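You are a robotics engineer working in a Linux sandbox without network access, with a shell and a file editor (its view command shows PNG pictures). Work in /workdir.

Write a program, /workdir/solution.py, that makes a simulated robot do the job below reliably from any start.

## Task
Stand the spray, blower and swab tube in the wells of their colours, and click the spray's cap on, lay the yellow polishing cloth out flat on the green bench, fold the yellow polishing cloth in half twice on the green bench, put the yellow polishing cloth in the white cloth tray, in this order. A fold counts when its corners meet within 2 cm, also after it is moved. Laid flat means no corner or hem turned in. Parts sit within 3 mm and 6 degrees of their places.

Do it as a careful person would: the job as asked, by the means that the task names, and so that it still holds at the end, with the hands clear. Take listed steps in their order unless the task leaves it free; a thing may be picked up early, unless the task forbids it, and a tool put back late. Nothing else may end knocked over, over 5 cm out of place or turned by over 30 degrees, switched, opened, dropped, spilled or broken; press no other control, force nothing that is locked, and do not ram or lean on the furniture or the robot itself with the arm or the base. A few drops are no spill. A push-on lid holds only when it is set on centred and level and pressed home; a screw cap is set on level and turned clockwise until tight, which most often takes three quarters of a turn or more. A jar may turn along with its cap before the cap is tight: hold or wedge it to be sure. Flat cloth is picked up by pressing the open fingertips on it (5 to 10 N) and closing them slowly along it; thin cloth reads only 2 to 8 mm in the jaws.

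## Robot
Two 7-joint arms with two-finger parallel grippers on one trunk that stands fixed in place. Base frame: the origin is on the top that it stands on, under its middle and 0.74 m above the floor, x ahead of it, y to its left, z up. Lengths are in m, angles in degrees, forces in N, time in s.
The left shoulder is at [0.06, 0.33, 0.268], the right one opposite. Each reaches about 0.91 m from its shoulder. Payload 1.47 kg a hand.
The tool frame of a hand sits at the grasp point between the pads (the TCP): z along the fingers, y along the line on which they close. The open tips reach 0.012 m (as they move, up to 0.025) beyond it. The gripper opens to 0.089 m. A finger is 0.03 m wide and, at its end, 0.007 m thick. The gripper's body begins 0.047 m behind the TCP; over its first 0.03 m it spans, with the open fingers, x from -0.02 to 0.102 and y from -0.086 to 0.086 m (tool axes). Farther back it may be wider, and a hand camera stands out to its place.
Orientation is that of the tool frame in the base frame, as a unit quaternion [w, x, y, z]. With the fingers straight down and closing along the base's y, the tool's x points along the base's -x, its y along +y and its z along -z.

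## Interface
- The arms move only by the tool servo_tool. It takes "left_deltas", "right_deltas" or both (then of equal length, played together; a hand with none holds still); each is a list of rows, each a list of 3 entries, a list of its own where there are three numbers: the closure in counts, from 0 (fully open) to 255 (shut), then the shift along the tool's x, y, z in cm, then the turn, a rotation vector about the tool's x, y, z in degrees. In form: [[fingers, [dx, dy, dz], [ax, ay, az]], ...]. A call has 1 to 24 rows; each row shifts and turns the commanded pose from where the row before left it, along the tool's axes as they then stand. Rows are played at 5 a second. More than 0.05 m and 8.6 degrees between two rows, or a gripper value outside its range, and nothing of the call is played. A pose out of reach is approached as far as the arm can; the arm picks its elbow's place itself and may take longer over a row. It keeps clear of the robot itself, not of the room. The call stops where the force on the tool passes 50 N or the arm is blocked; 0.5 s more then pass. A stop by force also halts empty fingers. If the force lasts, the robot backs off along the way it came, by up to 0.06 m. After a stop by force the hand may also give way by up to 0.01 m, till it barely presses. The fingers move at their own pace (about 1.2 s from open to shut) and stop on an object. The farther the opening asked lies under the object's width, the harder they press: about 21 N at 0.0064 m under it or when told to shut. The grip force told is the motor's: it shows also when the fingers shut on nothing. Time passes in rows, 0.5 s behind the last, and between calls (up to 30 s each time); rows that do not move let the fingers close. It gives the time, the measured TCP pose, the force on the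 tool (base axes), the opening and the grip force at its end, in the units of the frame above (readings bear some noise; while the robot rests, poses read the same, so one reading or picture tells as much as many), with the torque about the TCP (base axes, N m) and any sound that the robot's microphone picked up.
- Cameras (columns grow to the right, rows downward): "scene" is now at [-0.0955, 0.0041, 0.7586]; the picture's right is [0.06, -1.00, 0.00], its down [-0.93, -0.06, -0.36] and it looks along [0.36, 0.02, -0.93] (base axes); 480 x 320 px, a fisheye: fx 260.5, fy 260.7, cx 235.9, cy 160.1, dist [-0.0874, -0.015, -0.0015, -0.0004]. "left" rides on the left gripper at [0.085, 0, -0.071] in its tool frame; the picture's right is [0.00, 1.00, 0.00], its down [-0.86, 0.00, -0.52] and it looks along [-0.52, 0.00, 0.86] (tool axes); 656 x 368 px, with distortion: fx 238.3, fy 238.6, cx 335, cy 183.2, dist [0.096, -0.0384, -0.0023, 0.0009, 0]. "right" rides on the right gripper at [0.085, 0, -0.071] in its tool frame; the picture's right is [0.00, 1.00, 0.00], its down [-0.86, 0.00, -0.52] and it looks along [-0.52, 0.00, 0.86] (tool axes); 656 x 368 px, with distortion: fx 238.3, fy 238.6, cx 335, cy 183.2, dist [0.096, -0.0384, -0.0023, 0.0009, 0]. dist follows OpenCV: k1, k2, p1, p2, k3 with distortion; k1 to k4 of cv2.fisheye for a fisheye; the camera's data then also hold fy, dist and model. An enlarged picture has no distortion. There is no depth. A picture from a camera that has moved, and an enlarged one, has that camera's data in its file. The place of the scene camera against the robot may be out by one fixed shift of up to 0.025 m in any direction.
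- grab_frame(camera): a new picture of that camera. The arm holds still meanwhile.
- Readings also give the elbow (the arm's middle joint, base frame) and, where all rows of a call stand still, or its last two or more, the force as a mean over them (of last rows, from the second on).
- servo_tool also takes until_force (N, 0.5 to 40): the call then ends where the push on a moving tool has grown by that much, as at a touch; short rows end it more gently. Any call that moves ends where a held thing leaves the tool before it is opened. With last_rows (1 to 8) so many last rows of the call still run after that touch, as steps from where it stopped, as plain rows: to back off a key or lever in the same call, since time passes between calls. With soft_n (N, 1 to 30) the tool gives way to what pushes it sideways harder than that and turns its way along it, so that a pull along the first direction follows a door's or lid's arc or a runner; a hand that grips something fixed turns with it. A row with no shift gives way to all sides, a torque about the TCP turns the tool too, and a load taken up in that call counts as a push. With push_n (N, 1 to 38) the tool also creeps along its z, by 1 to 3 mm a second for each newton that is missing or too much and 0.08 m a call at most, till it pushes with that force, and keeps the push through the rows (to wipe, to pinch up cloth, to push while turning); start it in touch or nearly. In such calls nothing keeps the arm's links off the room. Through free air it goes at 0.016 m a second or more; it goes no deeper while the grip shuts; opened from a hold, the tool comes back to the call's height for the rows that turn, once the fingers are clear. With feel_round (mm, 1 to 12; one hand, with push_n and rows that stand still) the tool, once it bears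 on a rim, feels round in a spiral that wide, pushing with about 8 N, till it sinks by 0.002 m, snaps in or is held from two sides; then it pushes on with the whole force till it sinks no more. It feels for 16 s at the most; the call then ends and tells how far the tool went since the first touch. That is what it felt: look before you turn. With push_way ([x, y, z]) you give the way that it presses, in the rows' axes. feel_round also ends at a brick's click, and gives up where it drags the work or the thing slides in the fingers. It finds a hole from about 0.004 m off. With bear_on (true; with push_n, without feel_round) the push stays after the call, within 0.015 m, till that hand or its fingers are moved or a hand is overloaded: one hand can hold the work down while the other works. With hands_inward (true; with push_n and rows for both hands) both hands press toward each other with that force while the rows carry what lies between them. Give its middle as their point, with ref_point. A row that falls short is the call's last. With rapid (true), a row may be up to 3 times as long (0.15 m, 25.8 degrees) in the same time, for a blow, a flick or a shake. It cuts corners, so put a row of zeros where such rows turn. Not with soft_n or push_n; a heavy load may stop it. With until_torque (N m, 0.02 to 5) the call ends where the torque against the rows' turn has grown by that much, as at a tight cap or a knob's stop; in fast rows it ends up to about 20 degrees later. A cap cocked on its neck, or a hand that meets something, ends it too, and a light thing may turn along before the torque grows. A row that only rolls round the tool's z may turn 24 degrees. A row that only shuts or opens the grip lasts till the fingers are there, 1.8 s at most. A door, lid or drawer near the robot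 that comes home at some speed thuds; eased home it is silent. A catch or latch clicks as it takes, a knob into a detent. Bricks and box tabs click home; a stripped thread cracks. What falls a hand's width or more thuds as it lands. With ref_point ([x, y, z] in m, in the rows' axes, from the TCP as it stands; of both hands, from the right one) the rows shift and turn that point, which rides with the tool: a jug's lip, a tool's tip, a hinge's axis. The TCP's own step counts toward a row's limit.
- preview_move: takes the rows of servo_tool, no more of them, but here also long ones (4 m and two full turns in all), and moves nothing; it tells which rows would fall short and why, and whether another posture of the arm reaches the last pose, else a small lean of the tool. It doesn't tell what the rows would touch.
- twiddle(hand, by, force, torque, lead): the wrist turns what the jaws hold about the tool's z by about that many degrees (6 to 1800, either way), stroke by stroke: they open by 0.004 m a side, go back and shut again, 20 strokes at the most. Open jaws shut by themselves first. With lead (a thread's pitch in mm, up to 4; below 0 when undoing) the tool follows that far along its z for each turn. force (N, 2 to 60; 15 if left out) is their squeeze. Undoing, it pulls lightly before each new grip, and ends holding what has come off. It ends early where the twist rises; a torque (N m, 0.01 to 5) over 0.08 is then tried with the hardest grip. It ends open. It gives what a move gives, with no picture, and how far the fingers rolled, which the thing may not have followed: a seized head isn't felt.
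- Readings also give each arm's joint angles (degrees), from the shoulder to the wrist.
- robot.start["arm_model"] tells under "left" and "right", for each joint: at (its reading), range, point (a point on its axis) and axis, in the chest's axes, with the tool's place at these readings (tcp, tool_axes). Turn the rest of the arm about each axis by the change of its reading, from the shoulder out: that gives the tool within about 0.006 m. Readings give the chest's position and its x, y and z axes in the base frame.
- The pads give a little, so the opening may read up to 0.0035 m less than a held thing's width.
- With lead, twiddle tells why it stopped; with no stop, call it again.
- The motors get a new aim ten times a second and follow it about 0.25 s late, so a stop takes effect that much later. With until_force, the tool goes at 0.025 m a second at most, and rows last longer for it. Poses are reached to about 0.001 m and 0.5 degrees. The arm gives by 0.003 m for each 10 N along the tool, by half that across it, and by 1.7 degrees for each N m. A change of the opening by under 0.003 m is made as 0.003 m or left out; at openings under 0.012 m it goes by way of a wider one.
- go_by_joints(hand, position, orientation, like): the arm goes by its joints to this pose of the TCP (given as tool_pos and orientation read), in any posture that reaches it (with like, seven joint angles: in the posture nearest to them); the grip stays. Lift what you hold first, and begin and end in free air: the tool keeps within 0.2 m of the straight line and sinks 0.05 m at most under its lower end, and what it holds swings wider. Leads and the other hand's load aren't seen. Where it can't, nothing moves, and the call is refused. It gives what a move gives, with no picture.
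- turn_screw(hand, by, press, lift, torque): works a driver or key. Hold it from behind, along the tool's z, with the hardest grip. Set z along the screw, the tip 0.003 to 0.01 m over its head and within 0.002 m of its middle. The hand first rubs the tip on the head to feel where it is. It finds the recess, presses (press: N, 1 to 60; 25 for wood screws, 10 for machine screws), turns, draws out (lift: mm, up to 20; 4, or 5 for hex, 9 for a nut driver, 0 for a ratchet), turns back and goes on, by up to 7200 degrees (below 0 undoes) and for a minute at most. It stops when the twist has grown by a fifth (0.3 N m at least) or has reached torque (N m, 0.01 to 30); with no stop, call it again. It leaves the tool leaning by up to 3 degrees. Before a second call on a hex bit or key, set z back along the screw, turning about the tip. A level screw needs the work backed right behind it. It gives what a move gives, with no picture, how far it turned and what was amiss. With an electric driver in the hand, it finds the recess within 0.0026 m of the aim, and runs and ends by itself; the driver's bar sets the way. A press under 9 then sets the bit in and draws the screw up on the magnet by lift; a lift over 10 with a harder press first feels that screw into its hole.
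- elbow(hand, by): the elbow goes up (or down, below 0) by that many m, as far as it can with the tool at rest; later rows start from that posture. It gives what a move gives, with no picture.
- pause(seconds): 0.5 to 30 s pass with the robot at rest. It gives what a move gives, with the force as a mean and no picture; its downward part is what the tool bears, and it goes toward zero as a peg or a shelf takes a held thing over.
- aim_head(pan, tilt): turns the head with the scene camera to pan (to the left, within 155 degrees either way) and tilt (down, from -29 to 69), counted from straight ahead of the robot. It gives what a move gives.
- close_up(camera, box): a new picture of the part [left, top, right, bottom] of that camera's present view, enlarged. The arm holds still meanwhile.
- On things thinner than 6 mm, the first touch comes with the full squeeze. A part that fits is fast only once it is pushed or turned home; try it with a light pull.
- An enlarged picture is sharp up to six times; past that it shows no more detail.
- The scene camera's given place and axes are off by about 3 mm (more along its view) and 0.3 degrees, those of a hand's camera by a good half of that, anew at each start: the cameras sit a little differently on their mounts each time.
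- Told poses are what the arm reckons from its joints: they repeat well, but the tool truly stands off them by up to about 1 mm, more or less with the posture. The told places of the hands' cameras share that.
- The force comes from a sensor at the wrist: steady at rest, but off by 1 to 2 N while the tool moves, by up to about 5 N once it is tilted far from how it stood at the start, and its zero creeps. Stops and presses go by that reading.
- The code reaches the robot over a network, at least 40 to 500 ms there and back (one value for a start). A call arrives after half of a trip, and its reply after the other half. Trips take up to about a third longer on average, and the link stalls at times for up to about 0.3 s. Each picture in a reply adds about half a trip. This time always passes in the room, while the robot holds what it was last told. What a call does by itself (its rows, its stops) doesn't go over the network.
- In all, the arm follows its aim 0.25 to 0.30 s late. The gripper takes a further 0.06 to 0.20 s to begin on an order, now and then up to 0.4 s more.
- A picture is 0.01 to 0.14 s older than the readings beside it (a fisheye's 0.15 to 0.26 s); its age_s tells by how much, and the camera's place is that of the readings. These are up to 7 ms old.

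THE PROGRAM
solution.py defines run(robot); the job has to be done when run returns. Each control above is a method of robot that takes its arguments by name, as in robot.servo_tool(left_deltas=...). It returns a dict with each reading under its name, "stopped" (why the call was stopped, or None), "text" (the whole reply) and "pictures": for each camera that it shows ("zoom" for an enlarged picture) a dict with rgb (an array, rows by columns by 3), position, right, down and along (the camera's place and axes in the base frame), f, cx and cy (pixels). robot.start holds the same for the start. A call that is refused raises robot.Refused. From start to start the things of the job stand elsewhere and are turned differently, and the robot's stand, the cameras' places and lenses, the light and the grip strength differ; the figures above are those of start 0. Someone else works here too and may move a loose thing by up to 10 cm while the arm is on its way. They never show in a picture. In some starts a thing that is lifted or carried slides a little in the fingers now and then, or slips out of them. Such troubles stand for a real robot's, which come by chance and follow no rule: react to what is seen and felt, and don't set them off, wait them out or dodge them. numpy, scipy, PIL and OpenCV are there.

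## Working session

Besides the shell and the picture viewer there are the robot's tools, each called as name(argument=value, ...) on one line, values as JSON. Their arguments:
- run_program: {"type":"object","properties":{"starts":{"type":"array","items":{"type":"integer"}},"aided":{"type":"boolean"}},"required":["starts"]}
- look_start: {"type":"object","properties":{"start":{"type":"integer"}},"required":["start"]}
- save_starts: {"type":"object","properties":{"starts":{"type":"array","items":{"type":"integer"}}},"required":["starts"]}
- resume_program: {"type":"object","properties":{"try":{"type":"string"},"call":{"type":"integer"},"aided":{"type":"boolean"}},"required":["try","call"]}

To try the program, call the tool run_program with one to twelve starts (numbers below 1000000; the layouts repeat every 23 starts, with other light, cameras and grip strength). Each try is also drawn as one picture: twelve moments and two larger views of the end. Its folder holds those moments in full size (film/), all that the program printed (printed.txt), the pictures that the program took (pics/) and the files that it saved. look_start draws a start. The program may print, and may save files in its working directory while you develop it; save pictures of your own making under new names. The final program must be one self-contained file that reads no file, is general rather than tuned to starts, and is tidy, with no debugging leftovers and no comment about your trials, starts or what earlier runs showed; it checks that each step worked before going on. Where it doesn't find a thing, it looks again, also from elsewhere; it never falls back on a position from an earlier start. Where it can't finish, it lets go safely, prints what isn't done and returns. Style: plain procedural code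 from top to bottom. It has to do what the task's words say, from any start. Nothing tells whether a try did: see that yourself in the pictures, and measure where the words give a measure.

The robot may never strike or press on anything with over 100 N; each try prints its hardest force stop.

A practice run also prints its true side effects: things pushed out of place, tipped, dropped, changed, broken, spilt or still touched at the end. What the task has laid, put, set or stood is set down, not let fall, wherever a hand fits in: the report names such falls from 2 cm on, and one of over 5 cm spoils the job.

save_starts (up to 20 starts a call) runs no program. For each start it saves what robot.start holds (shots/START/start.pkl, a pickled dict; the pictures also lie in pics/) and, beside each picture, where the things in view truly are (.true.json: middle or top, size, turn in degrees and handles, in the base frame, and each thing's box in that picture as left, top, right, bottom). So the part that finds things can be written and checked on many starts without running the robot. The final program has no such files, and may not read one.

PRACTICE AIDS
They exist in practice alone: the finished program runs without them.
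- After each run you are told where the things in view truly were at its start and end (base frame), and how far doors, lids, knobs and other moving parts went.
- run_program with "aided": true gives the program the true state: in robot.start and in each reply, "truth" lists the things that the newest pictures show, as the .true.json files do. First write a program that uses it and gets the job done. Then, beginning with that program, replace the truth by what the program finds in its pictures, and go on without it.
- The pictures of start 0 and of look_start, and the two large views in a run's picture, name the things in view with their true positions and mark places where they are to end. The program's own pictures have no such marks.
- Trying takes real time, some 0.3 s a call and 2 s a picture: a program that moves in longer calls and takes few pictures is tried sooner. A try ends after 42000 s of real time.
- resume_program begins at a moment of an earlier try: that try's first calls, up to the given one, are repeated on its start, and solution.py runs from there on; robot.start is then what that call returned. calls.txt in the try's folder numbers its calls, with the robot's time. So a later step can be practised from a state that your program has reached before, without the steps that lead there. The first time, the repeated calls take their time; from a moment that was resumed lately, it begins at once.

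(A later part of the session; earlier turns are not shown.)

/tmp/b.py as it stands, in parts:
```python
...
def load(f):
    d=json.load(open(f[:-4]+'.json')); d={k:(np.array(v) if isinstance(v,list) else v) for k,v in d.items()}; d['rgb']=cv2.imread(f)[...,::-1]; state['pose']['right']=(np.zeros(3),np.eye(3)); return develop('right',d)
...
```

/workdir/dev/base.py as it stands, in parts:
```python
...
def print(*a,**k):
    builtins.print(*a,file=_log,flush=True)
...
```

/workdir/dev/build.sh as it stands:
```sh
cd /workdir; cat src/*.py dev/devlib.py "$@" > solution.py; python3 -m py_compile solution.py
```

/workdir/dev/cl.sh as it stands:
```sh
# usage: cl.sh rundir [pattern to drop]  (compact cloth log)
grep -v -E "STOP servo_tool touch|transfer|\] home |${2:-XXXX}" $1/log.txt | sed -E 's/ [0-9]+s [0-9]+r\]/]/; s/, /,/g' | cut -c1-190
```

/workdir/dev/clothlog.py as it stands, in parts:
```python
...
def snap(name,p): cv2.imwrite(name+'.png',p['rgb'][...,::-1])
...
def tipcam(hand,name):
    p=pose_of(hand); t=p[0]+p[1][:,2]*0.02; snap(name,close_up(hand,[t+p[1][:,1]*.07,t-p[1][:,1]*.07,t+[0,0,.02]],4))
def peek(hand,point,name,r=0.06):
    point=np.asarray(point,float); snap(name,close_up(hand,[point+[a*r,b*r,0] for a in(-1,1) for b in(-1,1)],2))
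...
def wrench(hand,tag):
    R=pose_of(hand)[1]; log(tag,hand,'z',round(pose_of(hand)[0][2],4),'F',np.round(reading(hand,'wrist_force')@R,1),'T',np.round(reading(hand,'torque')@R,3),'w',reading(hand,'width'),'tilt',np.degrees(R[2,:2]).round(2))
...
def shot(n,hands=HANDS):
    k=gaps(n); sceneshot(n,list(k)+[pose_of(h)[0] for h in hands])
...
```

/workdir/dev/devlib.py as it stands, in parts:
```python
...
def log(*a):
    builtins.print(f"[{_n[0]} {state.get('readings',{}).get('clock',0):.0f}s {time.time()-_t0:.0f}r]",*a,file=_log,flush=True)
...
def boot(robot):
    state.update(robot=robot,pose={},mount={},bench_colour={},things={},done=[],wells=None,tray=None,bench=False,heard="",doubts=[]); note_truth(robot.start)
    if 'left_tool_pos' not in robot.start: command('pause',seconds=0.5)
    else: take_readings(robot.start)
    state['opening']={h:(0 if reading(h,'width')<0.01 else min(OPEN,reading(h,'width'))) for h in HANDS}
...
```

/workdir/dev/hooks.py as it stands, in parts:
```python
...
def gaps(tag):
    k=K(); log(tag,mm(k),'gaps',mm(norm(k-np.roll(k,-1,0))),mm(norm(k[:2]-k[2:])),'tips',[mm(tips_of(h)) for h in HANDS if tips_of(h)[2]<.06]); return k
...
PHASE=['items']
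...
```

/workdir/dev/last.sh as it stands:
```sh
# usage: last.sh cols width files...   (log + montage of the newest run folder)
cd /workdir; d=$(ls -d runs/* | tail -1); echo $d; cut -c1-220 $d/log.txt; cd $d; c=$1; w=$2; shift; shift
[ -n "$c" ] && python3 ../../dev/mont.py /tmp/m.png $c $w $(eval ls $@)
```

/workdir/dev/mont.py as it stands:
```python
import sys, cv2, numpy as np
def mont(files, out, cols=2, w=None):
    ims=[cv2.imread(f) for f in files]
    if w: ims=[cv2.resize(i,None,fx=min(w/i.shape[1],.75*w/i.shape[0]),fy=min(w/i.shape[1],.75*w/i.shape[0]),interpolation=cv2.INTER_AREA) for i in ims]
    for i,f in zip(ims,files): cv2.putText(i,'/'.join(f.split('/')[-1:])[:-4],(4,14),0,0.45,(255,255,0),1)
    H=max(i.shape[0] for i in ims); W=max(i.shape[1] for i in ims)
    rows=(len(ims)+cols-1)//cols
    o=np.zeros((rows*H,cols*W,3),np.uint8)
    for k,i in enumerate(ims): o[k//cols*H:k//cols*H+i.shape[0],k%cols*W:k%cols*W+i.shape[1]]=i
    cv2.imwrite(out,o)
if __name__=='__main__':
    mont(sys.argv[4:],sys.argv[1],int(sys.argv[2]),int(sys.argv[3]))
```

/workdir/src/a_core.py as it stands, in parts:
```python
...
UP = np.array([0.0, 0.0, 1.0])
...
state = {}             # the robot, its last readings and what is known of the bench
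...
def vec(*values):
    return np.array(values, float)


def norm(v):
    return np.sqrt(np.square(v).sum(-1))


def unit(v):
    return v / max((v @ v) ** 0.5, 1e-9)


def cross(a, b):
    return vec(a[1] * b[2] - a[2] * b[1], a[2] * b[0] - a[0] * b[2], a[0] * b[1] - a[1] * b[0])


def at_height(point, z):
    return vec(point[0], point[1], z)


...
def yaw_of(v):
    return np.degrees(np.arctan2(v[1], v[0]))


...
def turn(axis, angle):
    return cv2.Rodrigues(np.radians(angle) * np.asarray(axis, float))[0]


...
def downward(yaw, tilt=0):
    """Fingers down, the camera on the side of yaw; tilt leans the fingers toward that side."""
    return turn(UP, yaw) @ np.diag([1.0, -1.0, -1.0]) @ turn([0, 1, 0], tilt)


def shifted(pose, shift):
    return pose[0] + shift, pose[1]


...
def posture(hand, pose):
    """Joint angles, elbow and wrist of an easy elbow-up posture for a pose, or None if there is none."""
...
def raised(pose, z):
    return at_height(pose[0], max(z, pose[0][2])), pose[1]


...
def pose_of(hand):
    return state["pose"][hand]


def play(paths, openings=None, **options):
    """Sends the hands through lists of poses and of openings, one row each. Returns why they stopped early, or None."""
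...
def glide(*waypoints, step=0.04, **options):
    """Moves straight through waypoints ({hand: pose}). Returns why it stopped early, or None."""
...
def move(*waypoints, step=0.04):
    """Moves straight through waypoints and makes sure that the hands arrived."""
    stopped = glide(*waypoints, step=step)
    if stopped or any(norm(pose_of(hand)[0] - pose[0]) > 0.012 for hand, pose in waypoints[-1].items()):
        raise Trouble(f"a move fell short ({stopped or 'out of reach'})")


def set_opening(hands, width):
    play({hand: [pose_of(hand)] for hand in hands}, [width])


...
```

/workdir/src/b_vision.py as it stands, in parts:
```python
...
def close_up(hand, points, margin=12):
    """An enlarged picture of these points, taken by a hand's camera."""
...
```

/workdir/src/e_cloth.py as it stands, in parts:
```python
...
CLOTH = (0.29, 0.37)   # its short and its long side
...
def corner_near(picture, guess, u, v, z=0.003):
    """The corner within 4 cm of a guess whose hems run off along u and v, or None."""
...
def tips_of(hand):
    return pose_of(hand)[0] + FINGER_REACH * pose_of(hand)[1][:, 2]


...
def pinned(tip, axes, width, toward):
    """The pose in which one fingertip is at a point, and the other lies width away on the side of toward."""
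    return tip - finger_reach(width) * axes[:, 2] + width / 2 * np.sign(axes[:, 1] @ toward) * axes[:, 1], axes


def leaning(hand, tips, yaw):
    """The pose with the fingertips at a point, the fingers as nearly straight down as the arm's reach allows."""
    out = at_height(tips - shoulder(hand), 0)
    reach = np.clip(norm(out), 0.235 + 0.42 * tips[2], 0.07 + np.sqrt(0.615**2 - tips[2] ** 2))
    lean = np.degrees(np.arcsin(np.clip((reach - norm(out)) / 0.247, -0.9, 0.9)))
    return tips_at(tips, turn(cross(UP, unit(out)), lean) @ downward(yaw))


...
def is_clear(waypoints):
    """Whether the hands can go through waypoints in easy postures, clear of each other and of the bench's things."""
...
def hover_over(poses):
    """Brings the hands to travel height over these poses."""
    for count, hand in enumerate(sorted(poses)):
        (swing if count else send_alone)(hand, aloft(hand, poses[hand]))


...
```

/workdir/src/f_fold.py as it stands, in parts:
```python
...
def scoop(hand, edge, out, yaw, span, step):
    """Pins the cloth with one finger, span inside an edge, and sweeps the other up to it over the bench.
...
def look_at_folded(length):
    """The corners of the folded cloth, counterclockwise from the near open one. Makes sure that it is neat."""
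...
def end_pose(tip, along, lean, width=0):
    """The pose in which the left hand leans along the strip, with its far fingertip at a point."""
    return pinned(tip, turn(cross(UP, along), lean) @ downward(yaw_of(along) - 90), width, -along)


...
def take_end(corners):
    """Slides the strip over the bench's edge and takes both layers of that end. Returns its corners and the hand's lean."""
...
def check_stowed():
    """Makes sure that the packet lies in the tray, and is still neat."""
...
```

```bash
cd /workdir; sh dev/last.sh 2 1400 'aleft.png aright.png bleft.png bright.png cleft.png cright.png' | sed -E 's/ [0-9]+s [0-9]+r\]/]/; s/, /,/g'
```

```text
runs/052_start1
[3] == fold1
[7] corner [0,-1] truth-found [[1,1,8]]
[11] pressed left z 0.0259 F [ 1.6  1.8 -8. ] T [-0.11   0.071 -0.009] w 0.0381 tilt [-0.41 -0.08]
[12] shut left z 0.0265 F [-0.1  0.3 -3.1] T [-0.01  0.02  0.01] w 0.0024 tilt [-0.08 -0.08]
[13] pinched [[304,4,1],[589,-2,3],[593,368,1],[336,373,1]] gaps [285,370,257,370] [465,452] tips [[353,336,2]]
[16] corner [-3,-4] truth-found [[1,1,1]]
[20] pressed right z 0.0259 F [-0.1  1.1 -7.6] T [-0.22   0.171 -0.01 ] w 0.0381 tilt [-0.  0.]
[21] shut right z 0.0262 F [-0.4  1.4 -8.2] T [-0.191  0.21   0.009] w 0.0029 tilt [-0.08 -0.24]
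[22] pinched [[332,23,15],[588,-2,3],[593,369,1],[336,373,1]] gaps [257,371,257,350] [434,452] tips [[353,336,2],[349,40,2]]
[28] corner [-3,1] truth-found [[-2,3,12]]
[29] corner [5,1] truth-found [[-4,4,12]]
[31] held [[588,84,14],[591,60,13],[218,60,13],[233,81,8]] gaps [24,373,26,355] [371,359] tips [[260,101,5],[557,102,5]]
[34] opened left z 0.0262 F [-0.1 -1.9 -5.3] T [ 0.03 -0.   -0.  ] w 0.0416 tilt [-0.34 -0.34]
[35] opened right z 0.0262 F [ 0.6 -2.6 -4. ] T [-0.12  -0.061  0.01 ] w 0.0413 tilt [ 0.12 -0.34]
[36] opened [[593,60,8],[594,51,2],[219,49,2],[226,55,3]] gaps [11,375,9,367] [374,368] tips [[260,82,2],[557,84,2]]
[43] FOLD1 [[592,59,12],[593,50,7],[219,50,8],[225,55,9]] gaps [10,374,8,367] [373,368] tips []
[48] shape [144,371,145,382] 6 open 0.51 [[215,196],[223,52],[594,51],[597,196]]
```

View /tmp/m.png

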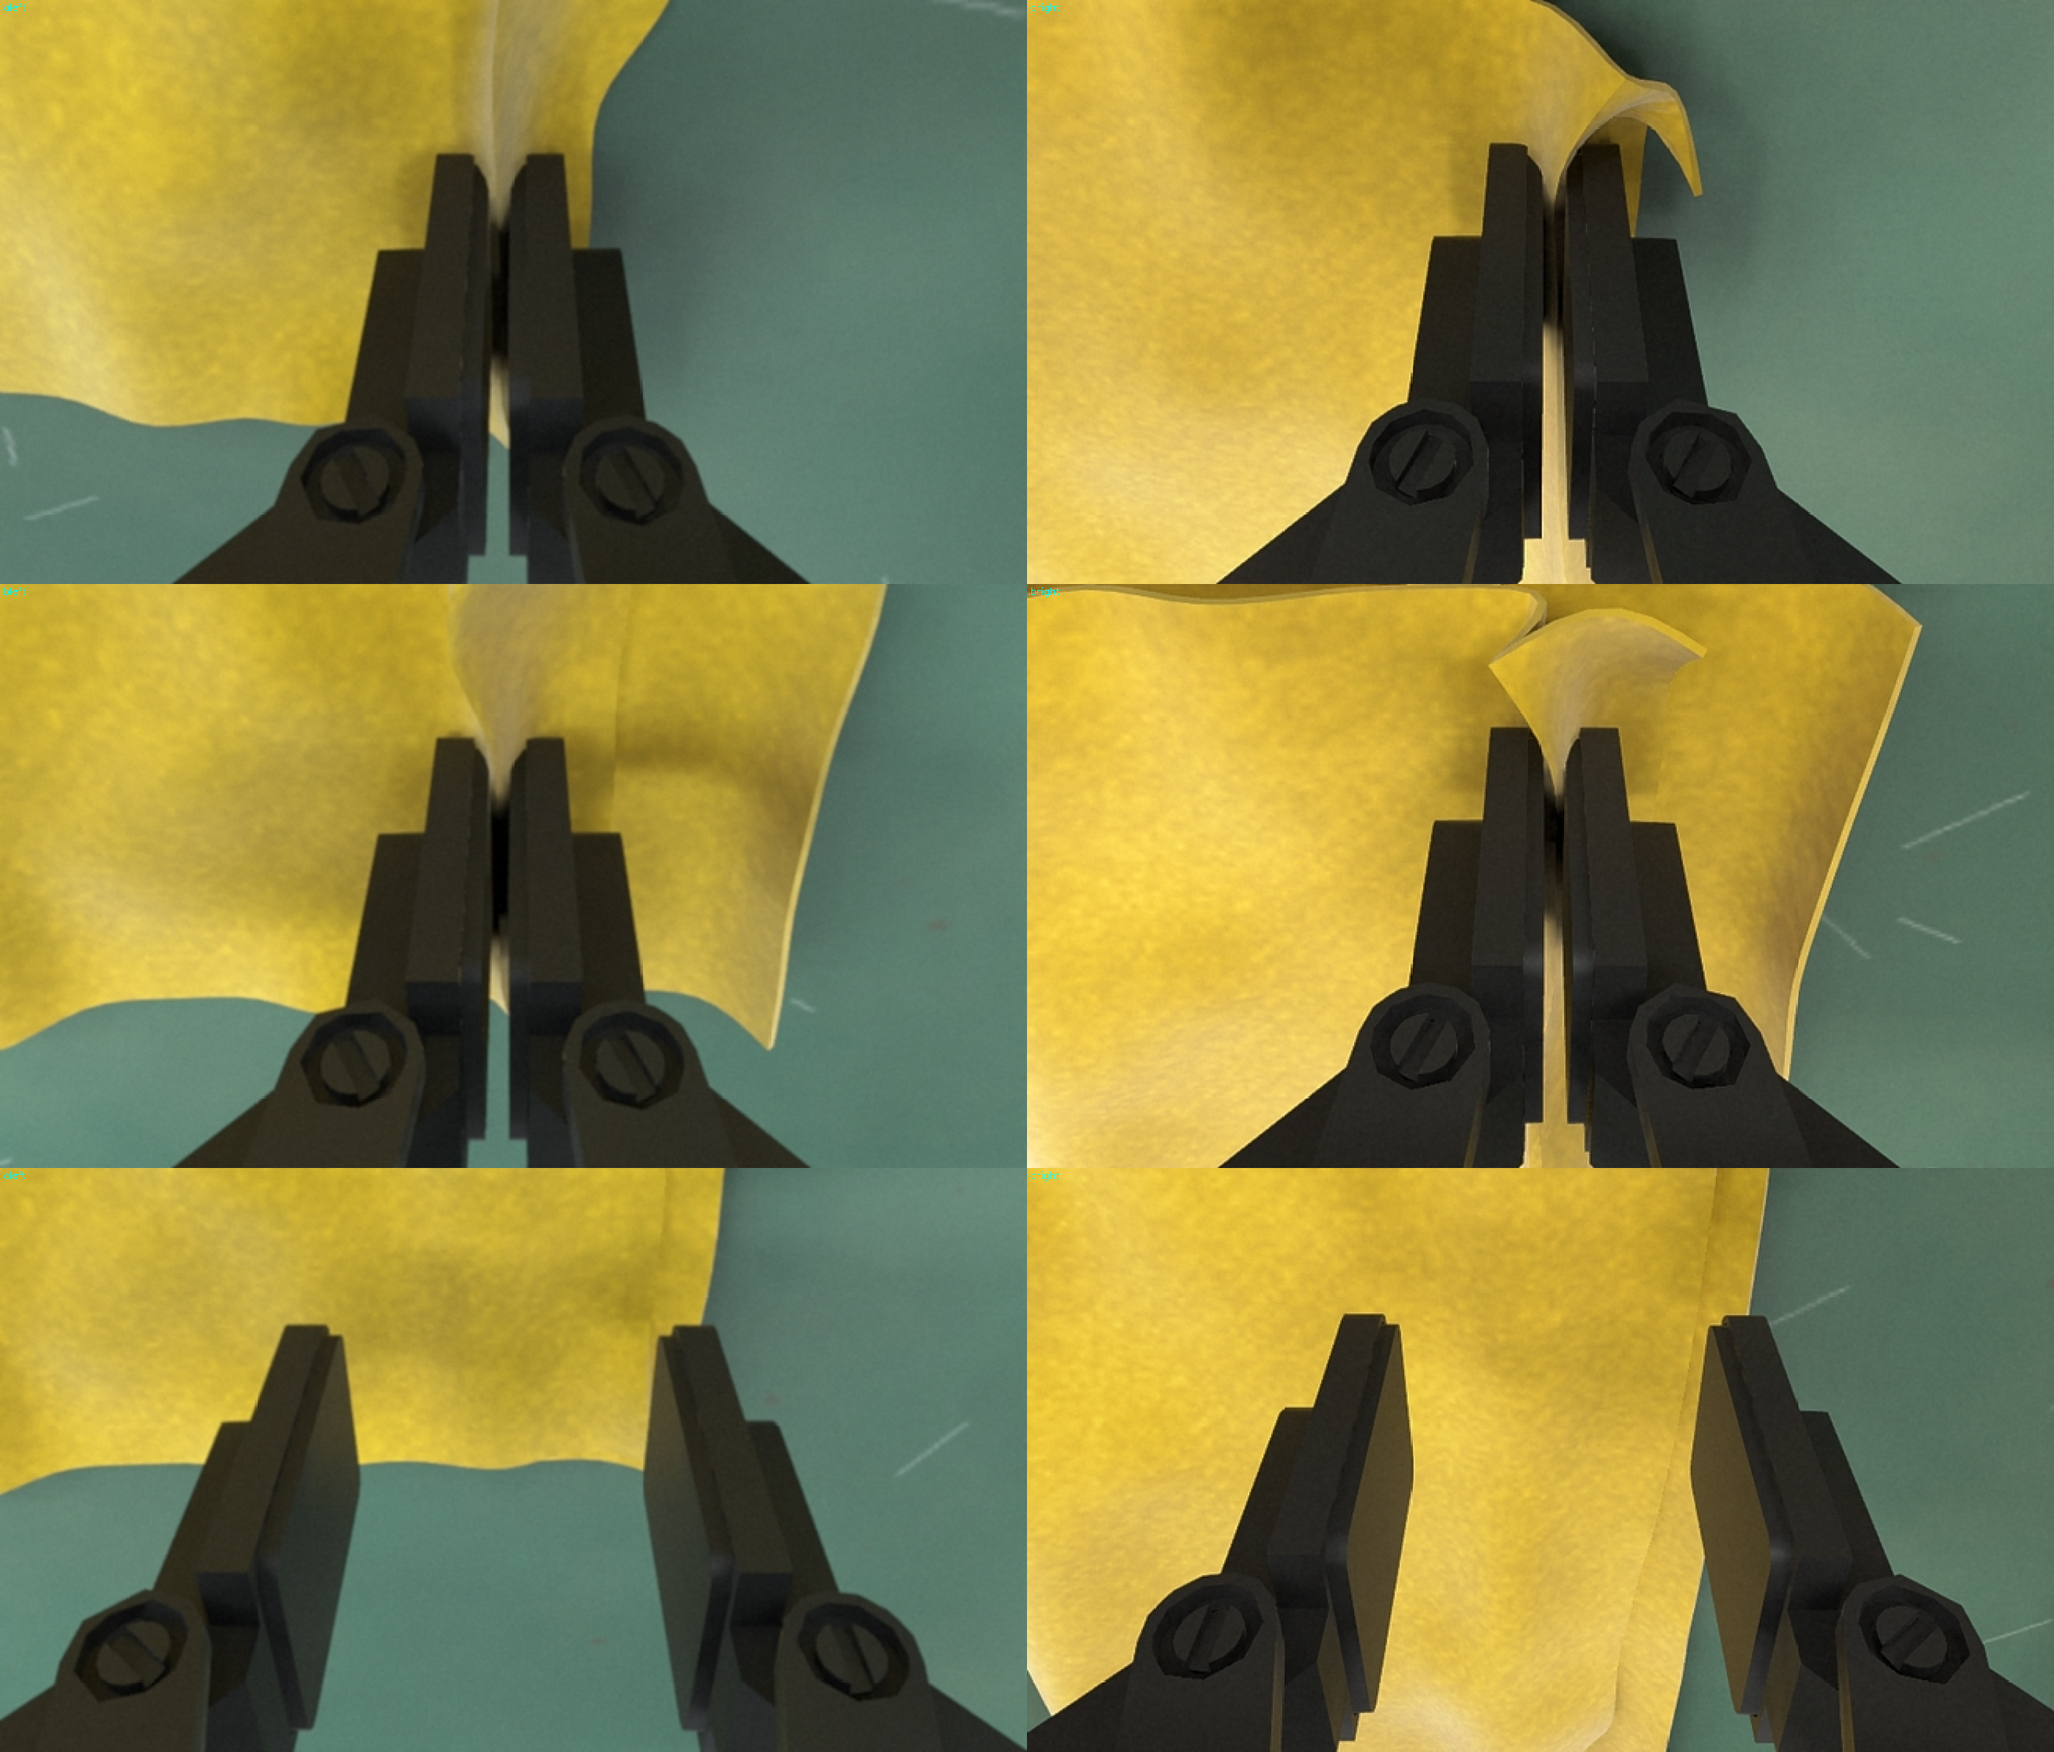

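```bash
cd /workdir
cat > dev/e27.py <<'E'
def fold_crosswise(corners):
    corners, along, lean = take_end(corners)
    start, across = at_height(tips_of("left"), 0), cross(UP, along)
    aside, in_jaws = (start - corners[1]) @ across, (corners[1] - start) @ along
    def arc(corner, *stations):
        goal = corner + aside * across + (in_jaws + 0.012) * along
        back = next((back for back in (15, 10, 5) if posture("left", end_pose(goal, along, -back))), 0)
        return [{"left": end_pose(start + share * (goal - start) + z * UP, along, tilt * (lean if tilt > 0 else back))}
                for share, z, tilt in stations]
    move(*arc(corners[0], (0.05, 0.035, 0.8), (0.15, 0.065, 0.4), (0.33, 0.085, 0), (0.7, 0.08, -0.7)), step=0.02); gaps('.7')
    corner=corners[0]
    for i,st in enumerate(((.85,.06,-1),(.93,.04,-1),(1,.025,-1),(1,.01,-1))):
        move(*arc(corner,st),step=.015); gaps(str(st)); p=close_up('left',[corner+[a,b,0] for a in(-.05,.1) for b in (-.03,.14)],2); snap(f'a{i}',p)
        c=corner_near(p,corner,along,across,.004)
        if i<2 and c is not None and norm(c-corner)<.02: corner=c
    tips, axes, widths = tips_of("left"), pose_of("left")[1], np.linspace(0.016, 0.04, 5)
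    play({"left": [pinned(tips + width * abs(axes[2, 1]) * UP, axes, width, -along) for width in widths]}, widths); gaps('opened')
    glide({"left": shifted(pose_of("left"), 0.05 * UP)}, step=0.012); gaps('lifted')
    snap('b',close_up('left',[corner+[a,b,0] for a in(-.05,.1) for b in (-.03,.14)],2))
def stowing(grip,facing,yaw):
    x,y,ty=state['tray']; T=vec(x,y,0)
    st=[(at_height(grip,.012),facing),(at_height(grip,.012)+[.03,-.0,0],facing-45),(T+[.0,.22,.012],-90),(T+[0,.16,.045],-95),(T+[-.02,.06,.045],-100),(T+[-.072,0,.042],-140),(T+[-.072,0,.035],-186),(T+[-.068,0,.012],-186)]
    out=[]
    for (a,fa),(b,fb) in zip(st,st[1:]):
        out+=[{'right':leaning('right',a+s*(b-a),fa+s*(fb-fa)+yaw)} for s in (.33,.67,1)]
    return out
def stow_cloth(corners):
    edge,out=(corners[1]+corners[2])/2,cross(unit(corners[2]-corners[1]),UP)
    grip,facing=edge-.04*out,yaw_of(out)
    w=stowing(grip,facing,90); log('clear',is_clear(w))
    hover_over({'right':leaning('right',grip,facing+90)})
    scoop('right',edge,out,facing+90,.04,.003); gaps('scooped'); tipcam('right','c')
    for i in range(0,len(w),3):
        move(*w[i:i+3],step=.02)
        if i in (3,9,12,15): shot(f'd{i:02}',['right'])
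    set_opening(["right"], 0.028)
    glide({"right": shifted(pose_of("right"), 0.05 * UP)}, step=0.012); gaps('END')
def run(robot):
    boot(robot); state.update({k:v for k,v in pickle.load(open('/workdir/runs/028_start1/out.pkl','rb'))['state'].items() if k in ('mount','bench_colour','things','wells','tray','bench')})
    try:
        fold_crosswise(look_at_folded(CLOTH[1])); stow_cloth(look_at_folded(CLOTH[1]/2)); PHASE[0]='stow'; check_stowed()
    except Trouble as t: log('TROUBLE',t); print(t)
E
sh dev/build.sh dev/clothlog.py dev/hooks.py dev/e27.py; cat > dev/last.sh <<'E'
# usage: last.sh cols width files...   (log + montage of the newest run folder; width = of the whole montage)
cd /workdir; d=$(ls -d runs/* | tail -1); echo $d; sh dev/cl.sh $d; cd $d; c=$1; w=$2; shift; shift
[ -n "$c" ] && python3 ../../dev/mont.py /tmp/m.png $c $((w/c)) $(eval ls $@)
E
```

```text
(no output)
```

resume_program(try="052_start1", call=109, aided=true)

```text
start 1: the program ran to its end; ended at 319 s after 77 calls; force stops 0; side effects: none; picture: runs/053_start1/film.png
truly, at the start (base frame, m): cleaner spray middle [0.275, -0.362, 0.055], turned 29.0 degrees; dust blower middle [0.118, -0.224, 0.063], turned -90.0 degrees; swab tube middle [0.587, -0.326, 0.045], turned -157.0 degrees; spray cap middle [0.51, -0.358, 0.015], turned -42.0 degrees; yellow polishing cloth middle [0.262, 0.199, 0.02], its own corners [[0.325, 0.157, 0.001], [0.372, 0.218, 0.014], [0.195, 0.275, 0.001], [0.24, 0.071, 0.003]], 23% lying open; green bench top [0.21, 0.05, 0.0], turned 90.0 degrees; white cloth tray top [0.43, -0.17, 0.004], turned 90.0 degrees; white cloth tray middle [0.43, -0.17, 0.013], turned 90.0 degrees
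truly, at the end (base frame, m): cleaner spray middle [0.275, -0.362, 0.055], turned 29.0 degrees; dust blower middle [0.118, -0.224, 0.063], turned -90.0 degrees; swab tube middle [0.587, -0.326, 0.045], turned -157.0 degrees; spray cap middle [0.51, -0.358, 0.015], turned -42.0 degrees; yellow polishing cloth middle [0.394, -0.141, 0.016], its own corners [[0.437, -0.06, 0.048], [0.416, -0.066, 0.05], [0.43, -0.052, 0.056], [0.43, -0.059, 0.052]], 22% lying open; green bench top [0.21, 0.05, 0.0], turned 90.0 degrees; white cloth tray top [0.43, -0.17, 0.004], turned 90.0 degrees; white cloth tray middle [0.43, -0.17, 0.013], turned 90.0 degrees; red test lead middle [0.258, 0.66, 0.003]; red plug middle [0.131, 0.634, 0.006], turned 90.0 degrees; red plug middle [0.131, 0.686, 0.006], turned 90.0 degrees; yellow test lead middle [0.258, 0.776, 0.003]; yellow plug middle [0.134, 0.75, 0.006], turned 90.0 degrees; yellow plug middle [0.134, 0.802, 0.006], turned 90.0 degrees
the cloth does not lie in the tray
```

```bash
cd /workdir; sh dev/last.sh 4 1800 'a?.png b.png c.png d??.png'
```

```text
runs/053_start1
[3] shape [145,371,145,382] 6 open 0.51 [[215,196],[223,52],[594,51],[597,196]]
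[9] slid 34
[13] shape [374,146,381,144] 6 open 0.51 [[248,67],[621,47],[630,193],[250,211]]
[18] clamp 22 0.0024
[19] clamped [[612,54,21],[623,49,13],[248,65,7],[255,69,9]] gaps [14,375,8,358] [364,369] tips [[614,92,5]]
[21] .7 [[363,68,93],[367,62,89],[248,65,7],[255,69,9]] gaps [8,145,8,137] [144,138] tips []
[23] (0.85,0.06,-1) [[310,72,72],[314,66,68],[248,65,7],[255,69,9]] gaps [8,90,8,84] [90,83] tips []
[24] corner [1,-3] truth-found [[-1,1,7],[6,5,9]]
[26] (0.93,0.04,-1) [[284,69,51],[287,63,47],[248,65,7],[254,70,9]] gaps [8,56,8,52] [57,51] tips [[295,106,39]]
[27] corner [0,0] truth-found [[-1,1,7],[5,6,9]]
[29] (1,0.025,-1) [[261,71,37],[265,65,32],[248,65,6],[253,70,8]] gaps [9,31,7,30] [34,27] tips [[272,108,26]]
[30] corner [0,-1] truth-found [[-1,2,6],[4,7,8]]
[32] (1,0.01,-1) [[253,81,22],[266,63,21],[248,73,5],[252,77,5]] gaps [22,26,6,17] [19,25] tips [[272,106,11]]
[33] corner [0,-1] truth-found [[-1,10,5],[3,14,5]]
[35] opened [[241,84,4],[254,66,7],[247,71,3],[251,74,4]] gaps [22,9,5,14] [14,9] tips [[252,108,15]]
[37] lifted [[241,84,4],[254,66,7],[247,71,3],[251,74,4]] gaps [22,9,5,14] [14,9] tips []
[43] shape [199,156,189,140] 15 open 0.26 [[231,71],[429,53],[446,208],[258,208]]
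[43] clear True
[49] scoop right 0.0072 17.1
[50] scooped [[233,86,3],[249,71,9],[238,75,4],[243,78,5]] gaps [23,13,6,13] [12,10] tips [[401,136,6]]
[54] d03 [[364,204,4],[356,185,10],[354,198,5],[358,195,5]] gaps [21,14,5,11] [12,11] tips [[431,48,11]]
[59] d09 [[374,49,4],[362,31,8],[364,49,4],[367,44,5]] gaps [22,19,6,9] [10,14] tips [[411,-111,45]]
[63] d12 [[414,-27,16],[394,-33,25],[405,-20,5],[407,-26,14]] gaps [23,26,11,7] [16,18] tips [[357,-170,42]]
[67] d15 [[437,-59,47],[416,-64,49],[430,-50,55],[430,-58,51]] gaps [22,21,9,8] [14,15] tips [[358,-171,35]]
[73] END [[437,-60,48],[416,-66,50],[430,-52,56],[430,-59,52]] gaps [22,21,8,8] [13,16] tips []
[77] TROUBLE the cloth does not lie in the tray
```

View /tmp/m.png

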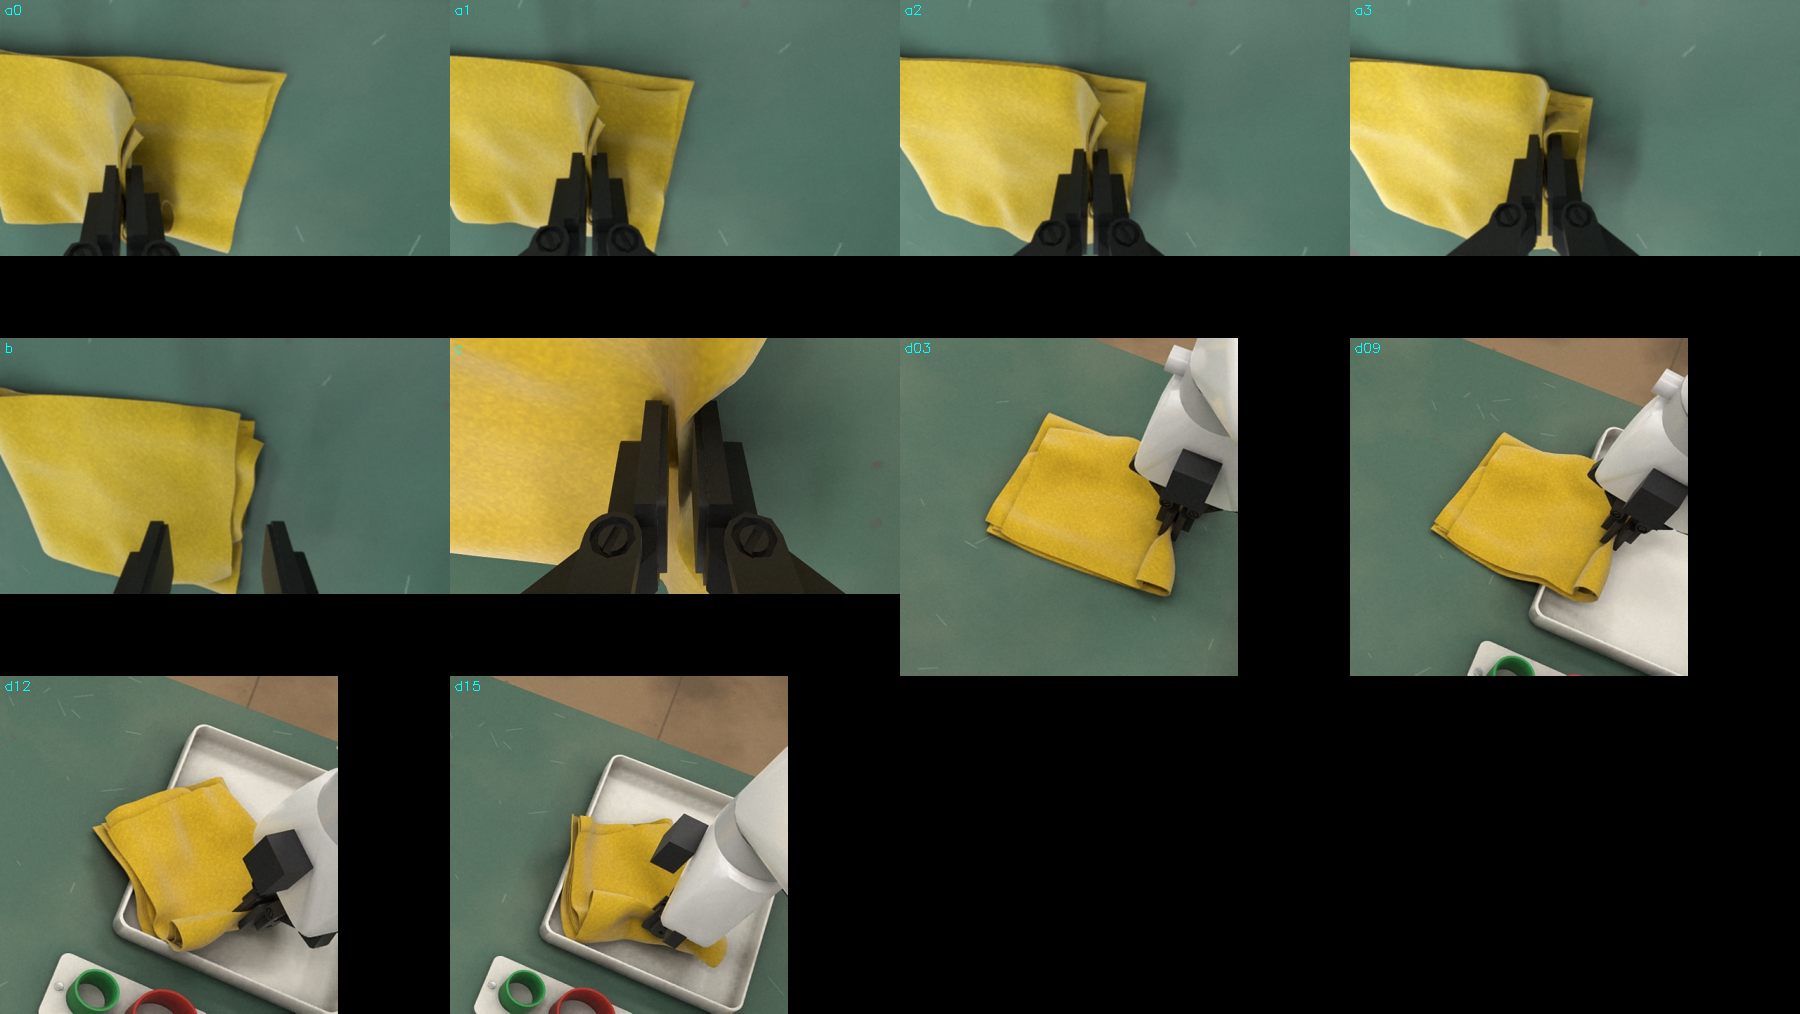

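```bash
cd /workdir
cat > dev/e28.py <<'E'
def stowing(grip,facing,yaw):
    x,y,ty=state['tray']; T=vec(x,y,0)
    st=[(at_height(grip,.012),facing),(at_height(grip,.012)+[.03,-.02,0],facing-45),(T+[.0,.21,.012],-92),(T+[0,.15,.042],-92),(T+[0,.0,.042],-92),(T+[0,-.075,.038],-92),(T+[0,-.07,.012],-92)]
    out=[]
    for (a,fa),(b,fb) in zip(st,st[1:]):
        out+=[{'right':leaning('right',a+s*(b-a),fa+s*(fb-fa)+yaw)} for s in (.33,.67,1)]
    return out
def stow_cloth(corners):
    edge,out=(corners[1]+corners[2])/2,cross(unit(corners[2]-corners[1]),UP)
    grip,facing=edge-.036*out,yaw_of(out)
    w=stowing(grip,facing,90); log('clear',is_clear(w))
    hover_over({'right':leaning('right',grip,facing+90)})
    scoop('right',edge,out,facing+90,.036,.004); gaps('scooped')
    move(*w[:15],step=.02); shot('a',['right']); move(*w[15:],step=.01); shot('b',['right'])
    set_opening(["right"], 0.02)
    glide({"right": shifted(pose_of("right"), 0.05 * UP)}, step=0.012); gaps('END')
def run(robot):
    boot(robot); state.update({k:v for k,v in pickle.load(open('/workdir/runs/028_start1/out.pkl','rb'))['state'].items() if k in ('mount','bench_colour','things','wells','tray','bench')})
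    try:
        stow_cloth(look_at_folded(CLOTH[1]/2)); PHASE[0]='stow'; check_stowed()
    except Trouble as t: log('TROUBLE',t); print(t)
    peek('right',vec(*state['tray'][:2],0),'c',.11); shot('d',[])
E
sh dev/build.sh dev/clothlog.py dev/hooks.py dev/e28.py
```

```text
(no output)
```

resume_program(try="053_start1", call=152, aided=true)

```text
start 1: the program ran to its end; ended at 314 s after 30 calls; force stops 0; side effects: none; picture: runs/054_start1/film.png
truly, at the start (base frame, m): cleaner spray middle [0.275, -0.362, 0.055], turned 29.0 degrees; dust blower middle [0.118, -0.224, 0.063], turned -90.0 degrees; swab tube middle [0.587, -0.326, 0.045], turned -157.0 degrees; spray cap middle [0.51, -0.358, 0.015], turned -42.0 degrees; yellow polishing cloth middle [0.262, 0.199, 0.02], its own corners [[0.325, 0.157, 0.001], [0.372, 0.218, 0.014], [0.195, 0.275, 0.001], [0.24, 0.071, 0.003]], 23% lying open; green bench top [0.21, 0.05, 0.0], turned 90.0 degrees; white cloth tray top [0.43, -0.17, 0.004], turned 90.0 degrees; white cloth tray middle [0.43, -0.17, 0.013], turned 90.0 degrees
truly, at the end (base frame, m): cleaner spray middle [0.275, -0.362, 0.055], turned 29.0 degrees; dust blower middle [0.118, -0.224, 0.063], turned -90.0 degrees; swab tube middle [0.587, -0.326, 0.045], turned -157.0 degrees; spray cap middle [0.51, -0.358, 0.015], turned -42.0 degrees; yellow polishing cloth middle [0.424, -0.173, 0.01], its own corners [[0.361, -0.079, 0.01], [0.351, -0.098, 0.011], [0.351, -0.08, 0.007], [0.355, -0.083, 0.01]], 25% lying open; green bench top [0.21, 0.05, 0.0], turned 90.0 degrees; white cloth tray top [0.43, -0.17, 0.004], turned 90.0 degrees; white cloth tray middle [0.43, -0.17, 0.013], turned 90.0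 degrees; red test lead middle [0.258, 0.66, 0.003]; red plug middle [0.131, 0.634, 0.006], turned 90.0 degrees; red plug middle [0.131, 0.686, 0.006], turned 90.0 degrees; yellow test lead middle [0.258, 0.776, 0.003]; yellow plug middle [0.134, 0.75, 0.006], turned 90.0 degrees; yellow plug middle [0.134, 0.802, 0.006], turned 90.0 degrees
```

```bash
cd /workdir; sh dev/last.sh 4 1800 'a.png b.png c.png'; cp /tmp/m.png /tmp/m1.png
cat > dev/e29.py <<'E'
STEP=.0042
def scoop(hand, edge, out, yaw, span, step):
    def pose(width, z):
        roll = np.degrees(np.arcsin(step / (max(width, 0.025) + 0.007)))
        return pinned(at_height(edge - span * out, step + z), turn(cross(UP, out), roll) @ downward(yaw), width, out)
    W=span+.01
    play({hand: [raised(pose_of(hand), 0.04)]}, [W])
    move({hand: pose(W, 0.025)}, step=0.03)
    glide({hand: pose(W, 0.01)}, {hand: pose(W, 0.002)}, step=0.006)
    for i,ws in enumerate(([W]*5,np.linspace(W,.032,4)[1:],[.028,.024,.02],[.016,.012,0,0,0,0])):
        z=pose_of(hand)[0][2]-pose(state['opening'][hand],0)[0][2]
        play({hand: [pose(w, z) for w in ws]}, ws, push_n=6, bear_on=True); wrench(hand,f'z{z:.4f}'); tipcam(hand,f'a{i}')
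def run(robot):
    boot(robot); state.update({k:v for k,v in pickle.load(open('/workdir/runs/028_start1/out.pkl','rb'))['state'].items() if k in ('mount','bench_colour','things','wells','tray','bench')})
    corners=look_at_folded(CLOTH[1]/2)
    edge, out = (corners[2] + corners[3]) / 2, cross(UP, unit(corners[2] - corners[3]))
    hover_over({'right':leaning('right',edge,180)}); wrench('right','free')
    scoop('right',edge,out,yaw_of(out)+90,.036,STEP)
E
sh dev/build.sh dev/clothlog.py dev/hooks.py dev/e29.py
```

```text
runs/054_start1
[3] shape [199,157,188,138] 16 open 0.26 [[231,71],[429,53],[447,209],[259,207]]
[3] clear False
[9] scoop right 0.0096 22.7
[10] scooped [[240,81,3],[254,64,6],[245,69,3],[249,73,4]] gaps [22,11,6,12] [13,10] tips [[404,135,3]]
[13] a [[360,-80,11],[352,-99,12],[352,-80,7],[355,-83,10]] gaps [21,20,5,6] [9,16] tips [[427,-246,35]]
[17] b [[361,-79,10],[351,-98,11],[351,-80,7],[355,-83,10]] gaps [21,18,6,7] [10,16] tips [[431,-241,12]]
[22] END [[361,-79,10],[351,-98,11],[351,-80,7],[355,-83,10]] gaps [21,18,6,7] [10,16] tips []
[26] shape [150,182,143,180] 8 open 0.25 [[348,-260],[497,-265],[501,-83],[358,-80]]
[28] d [[361,-79,10],[351,-98,11],[351,-80,7],[355,-83,10]] gaps [21,18,6,7] [10,16] tips []
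```

resume_program(try="053_start1", call=152, aided=true)

```text
start 1: the program ran to its end; ended at 297 s after 16 calls; force stops 0; side effects: polishing cloth is still touched; picture: runs/055_start1/film.png
truly, at the start (base frame, m): cleaner spray middle [0.275, -0.362, 0.055], turned 29.0 degrees; dust blower middle [0.118, -0.224, 0.063], turned -90.0 degrees; swab tube middle [0.587, -0.326, 0.045], turned -157.0 degrees; spray cap middle [0.51, -0.358, 0.015], turned -42.0 degrees; yellow polishing cloth middle [0.262, 0.199, 0.02], its own corners [[0.325, 0.157, 0.001], [0.372, 0.218, 0.014], [0.195, 0.275, 0.001], [0.24, 0.071, 0.003]], 23% lying open; green bench top [0.21, 0.05, 0.0], turned 90.0 degrees; white cloth tray top [0.43, -0.17, 0.004], turned 90.0 degrees; white cloth tray middle [0.43, -0.17, 0.013], turned 90.0 degrees
truly, at the end (base frame, m): cleaner spray middle [0.275, -0.362, 0.055], turned 29.0 degrees; dust blower middle [0.118, -0.224, 0.063], turned -90.0 degrees; swab tube middle [0.587, -0.326, 0.045], turned -157.0 degrees; spray cap middle [0.51, -0.358, 0.015], turned -42.0 degrees; yellow polishing cloth middle [0.343, 0.126, 0.006], its own corners [[0.245, 0.071, 0.002], [0.26, 0.056, 0.005], [0.25, 0.061, 0.003], [0.255, 0.064, 0.004]], 24% lying open; green bench top [0.21, 0.05, 0.0], turned 90.0 degrees; white cloth tray top [0.43, -0.17, 0.004], turned 90.0 degrees; red test lead middle [0.258, 0.66, 0.003]; white cloth tray middle [0.43, -0.17, 0.013], turned 90.0 degrees; red plug middle [0.131, 0.634, 0.006], turned 90.0 degrees; red plug middle [0.131, 0.686, 0.006], turned 90.0 degrees; yellow test lead middle [0.258, 0.776, 0.003]; yellow plug middle [0.134, 0.75, 0.006], turned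 90.0 degrees; yellow plug middle [0.134, 0.802, 0.006], turned 90.0 degrees
```

```bash
cd /workdir; sh dev/last.sh 4 1800 'a?.png'; python3 -c "
import cv2,numpy as np
a,b=cv2.imread('/tmp/m1.png'),cv2.imread('/tmp/m.png'); cv2.imwrite('/tmp/m.png',np.vstack([a,b]))"
```

```text
runs/055_start1
[3] shape [199,156,189,139] 16 open 0.26 [[231,72],[429,53],[446,208],[258,208]]
[5] free right z 0.2343 F [-0.3  1.   0.6] T [0.14 0.06 0.01] w 0.0499 tilt [ 0.23 -0.11]
[9] z0.0019 right z 0.025 F [ 0.6 -0.2 -5.9] T [ 0.06   0.137 -0.041] w 0.0467 tilt [-0.24 -4.35]
[11] z-0.0010 right z 0.0269 F [-0.4  2.9 -5.5] T [ 0.009  0.089 -0.019] w 0.0301 tilt [ 0.26 -5.49]
[13] z-0.0002 right z 0.0272 F [-0.6  2.3 -4.5] T [-0.01   0.175  0.027] w 0.0203 tilt [-0.23 -7.77]
[15] z-0.0011 right z 0.0273 F [ 0.5  1.1 -5.6] T [0.18  0.041 0.005] w 0.0035 tilt [-0.   -7.43]
```

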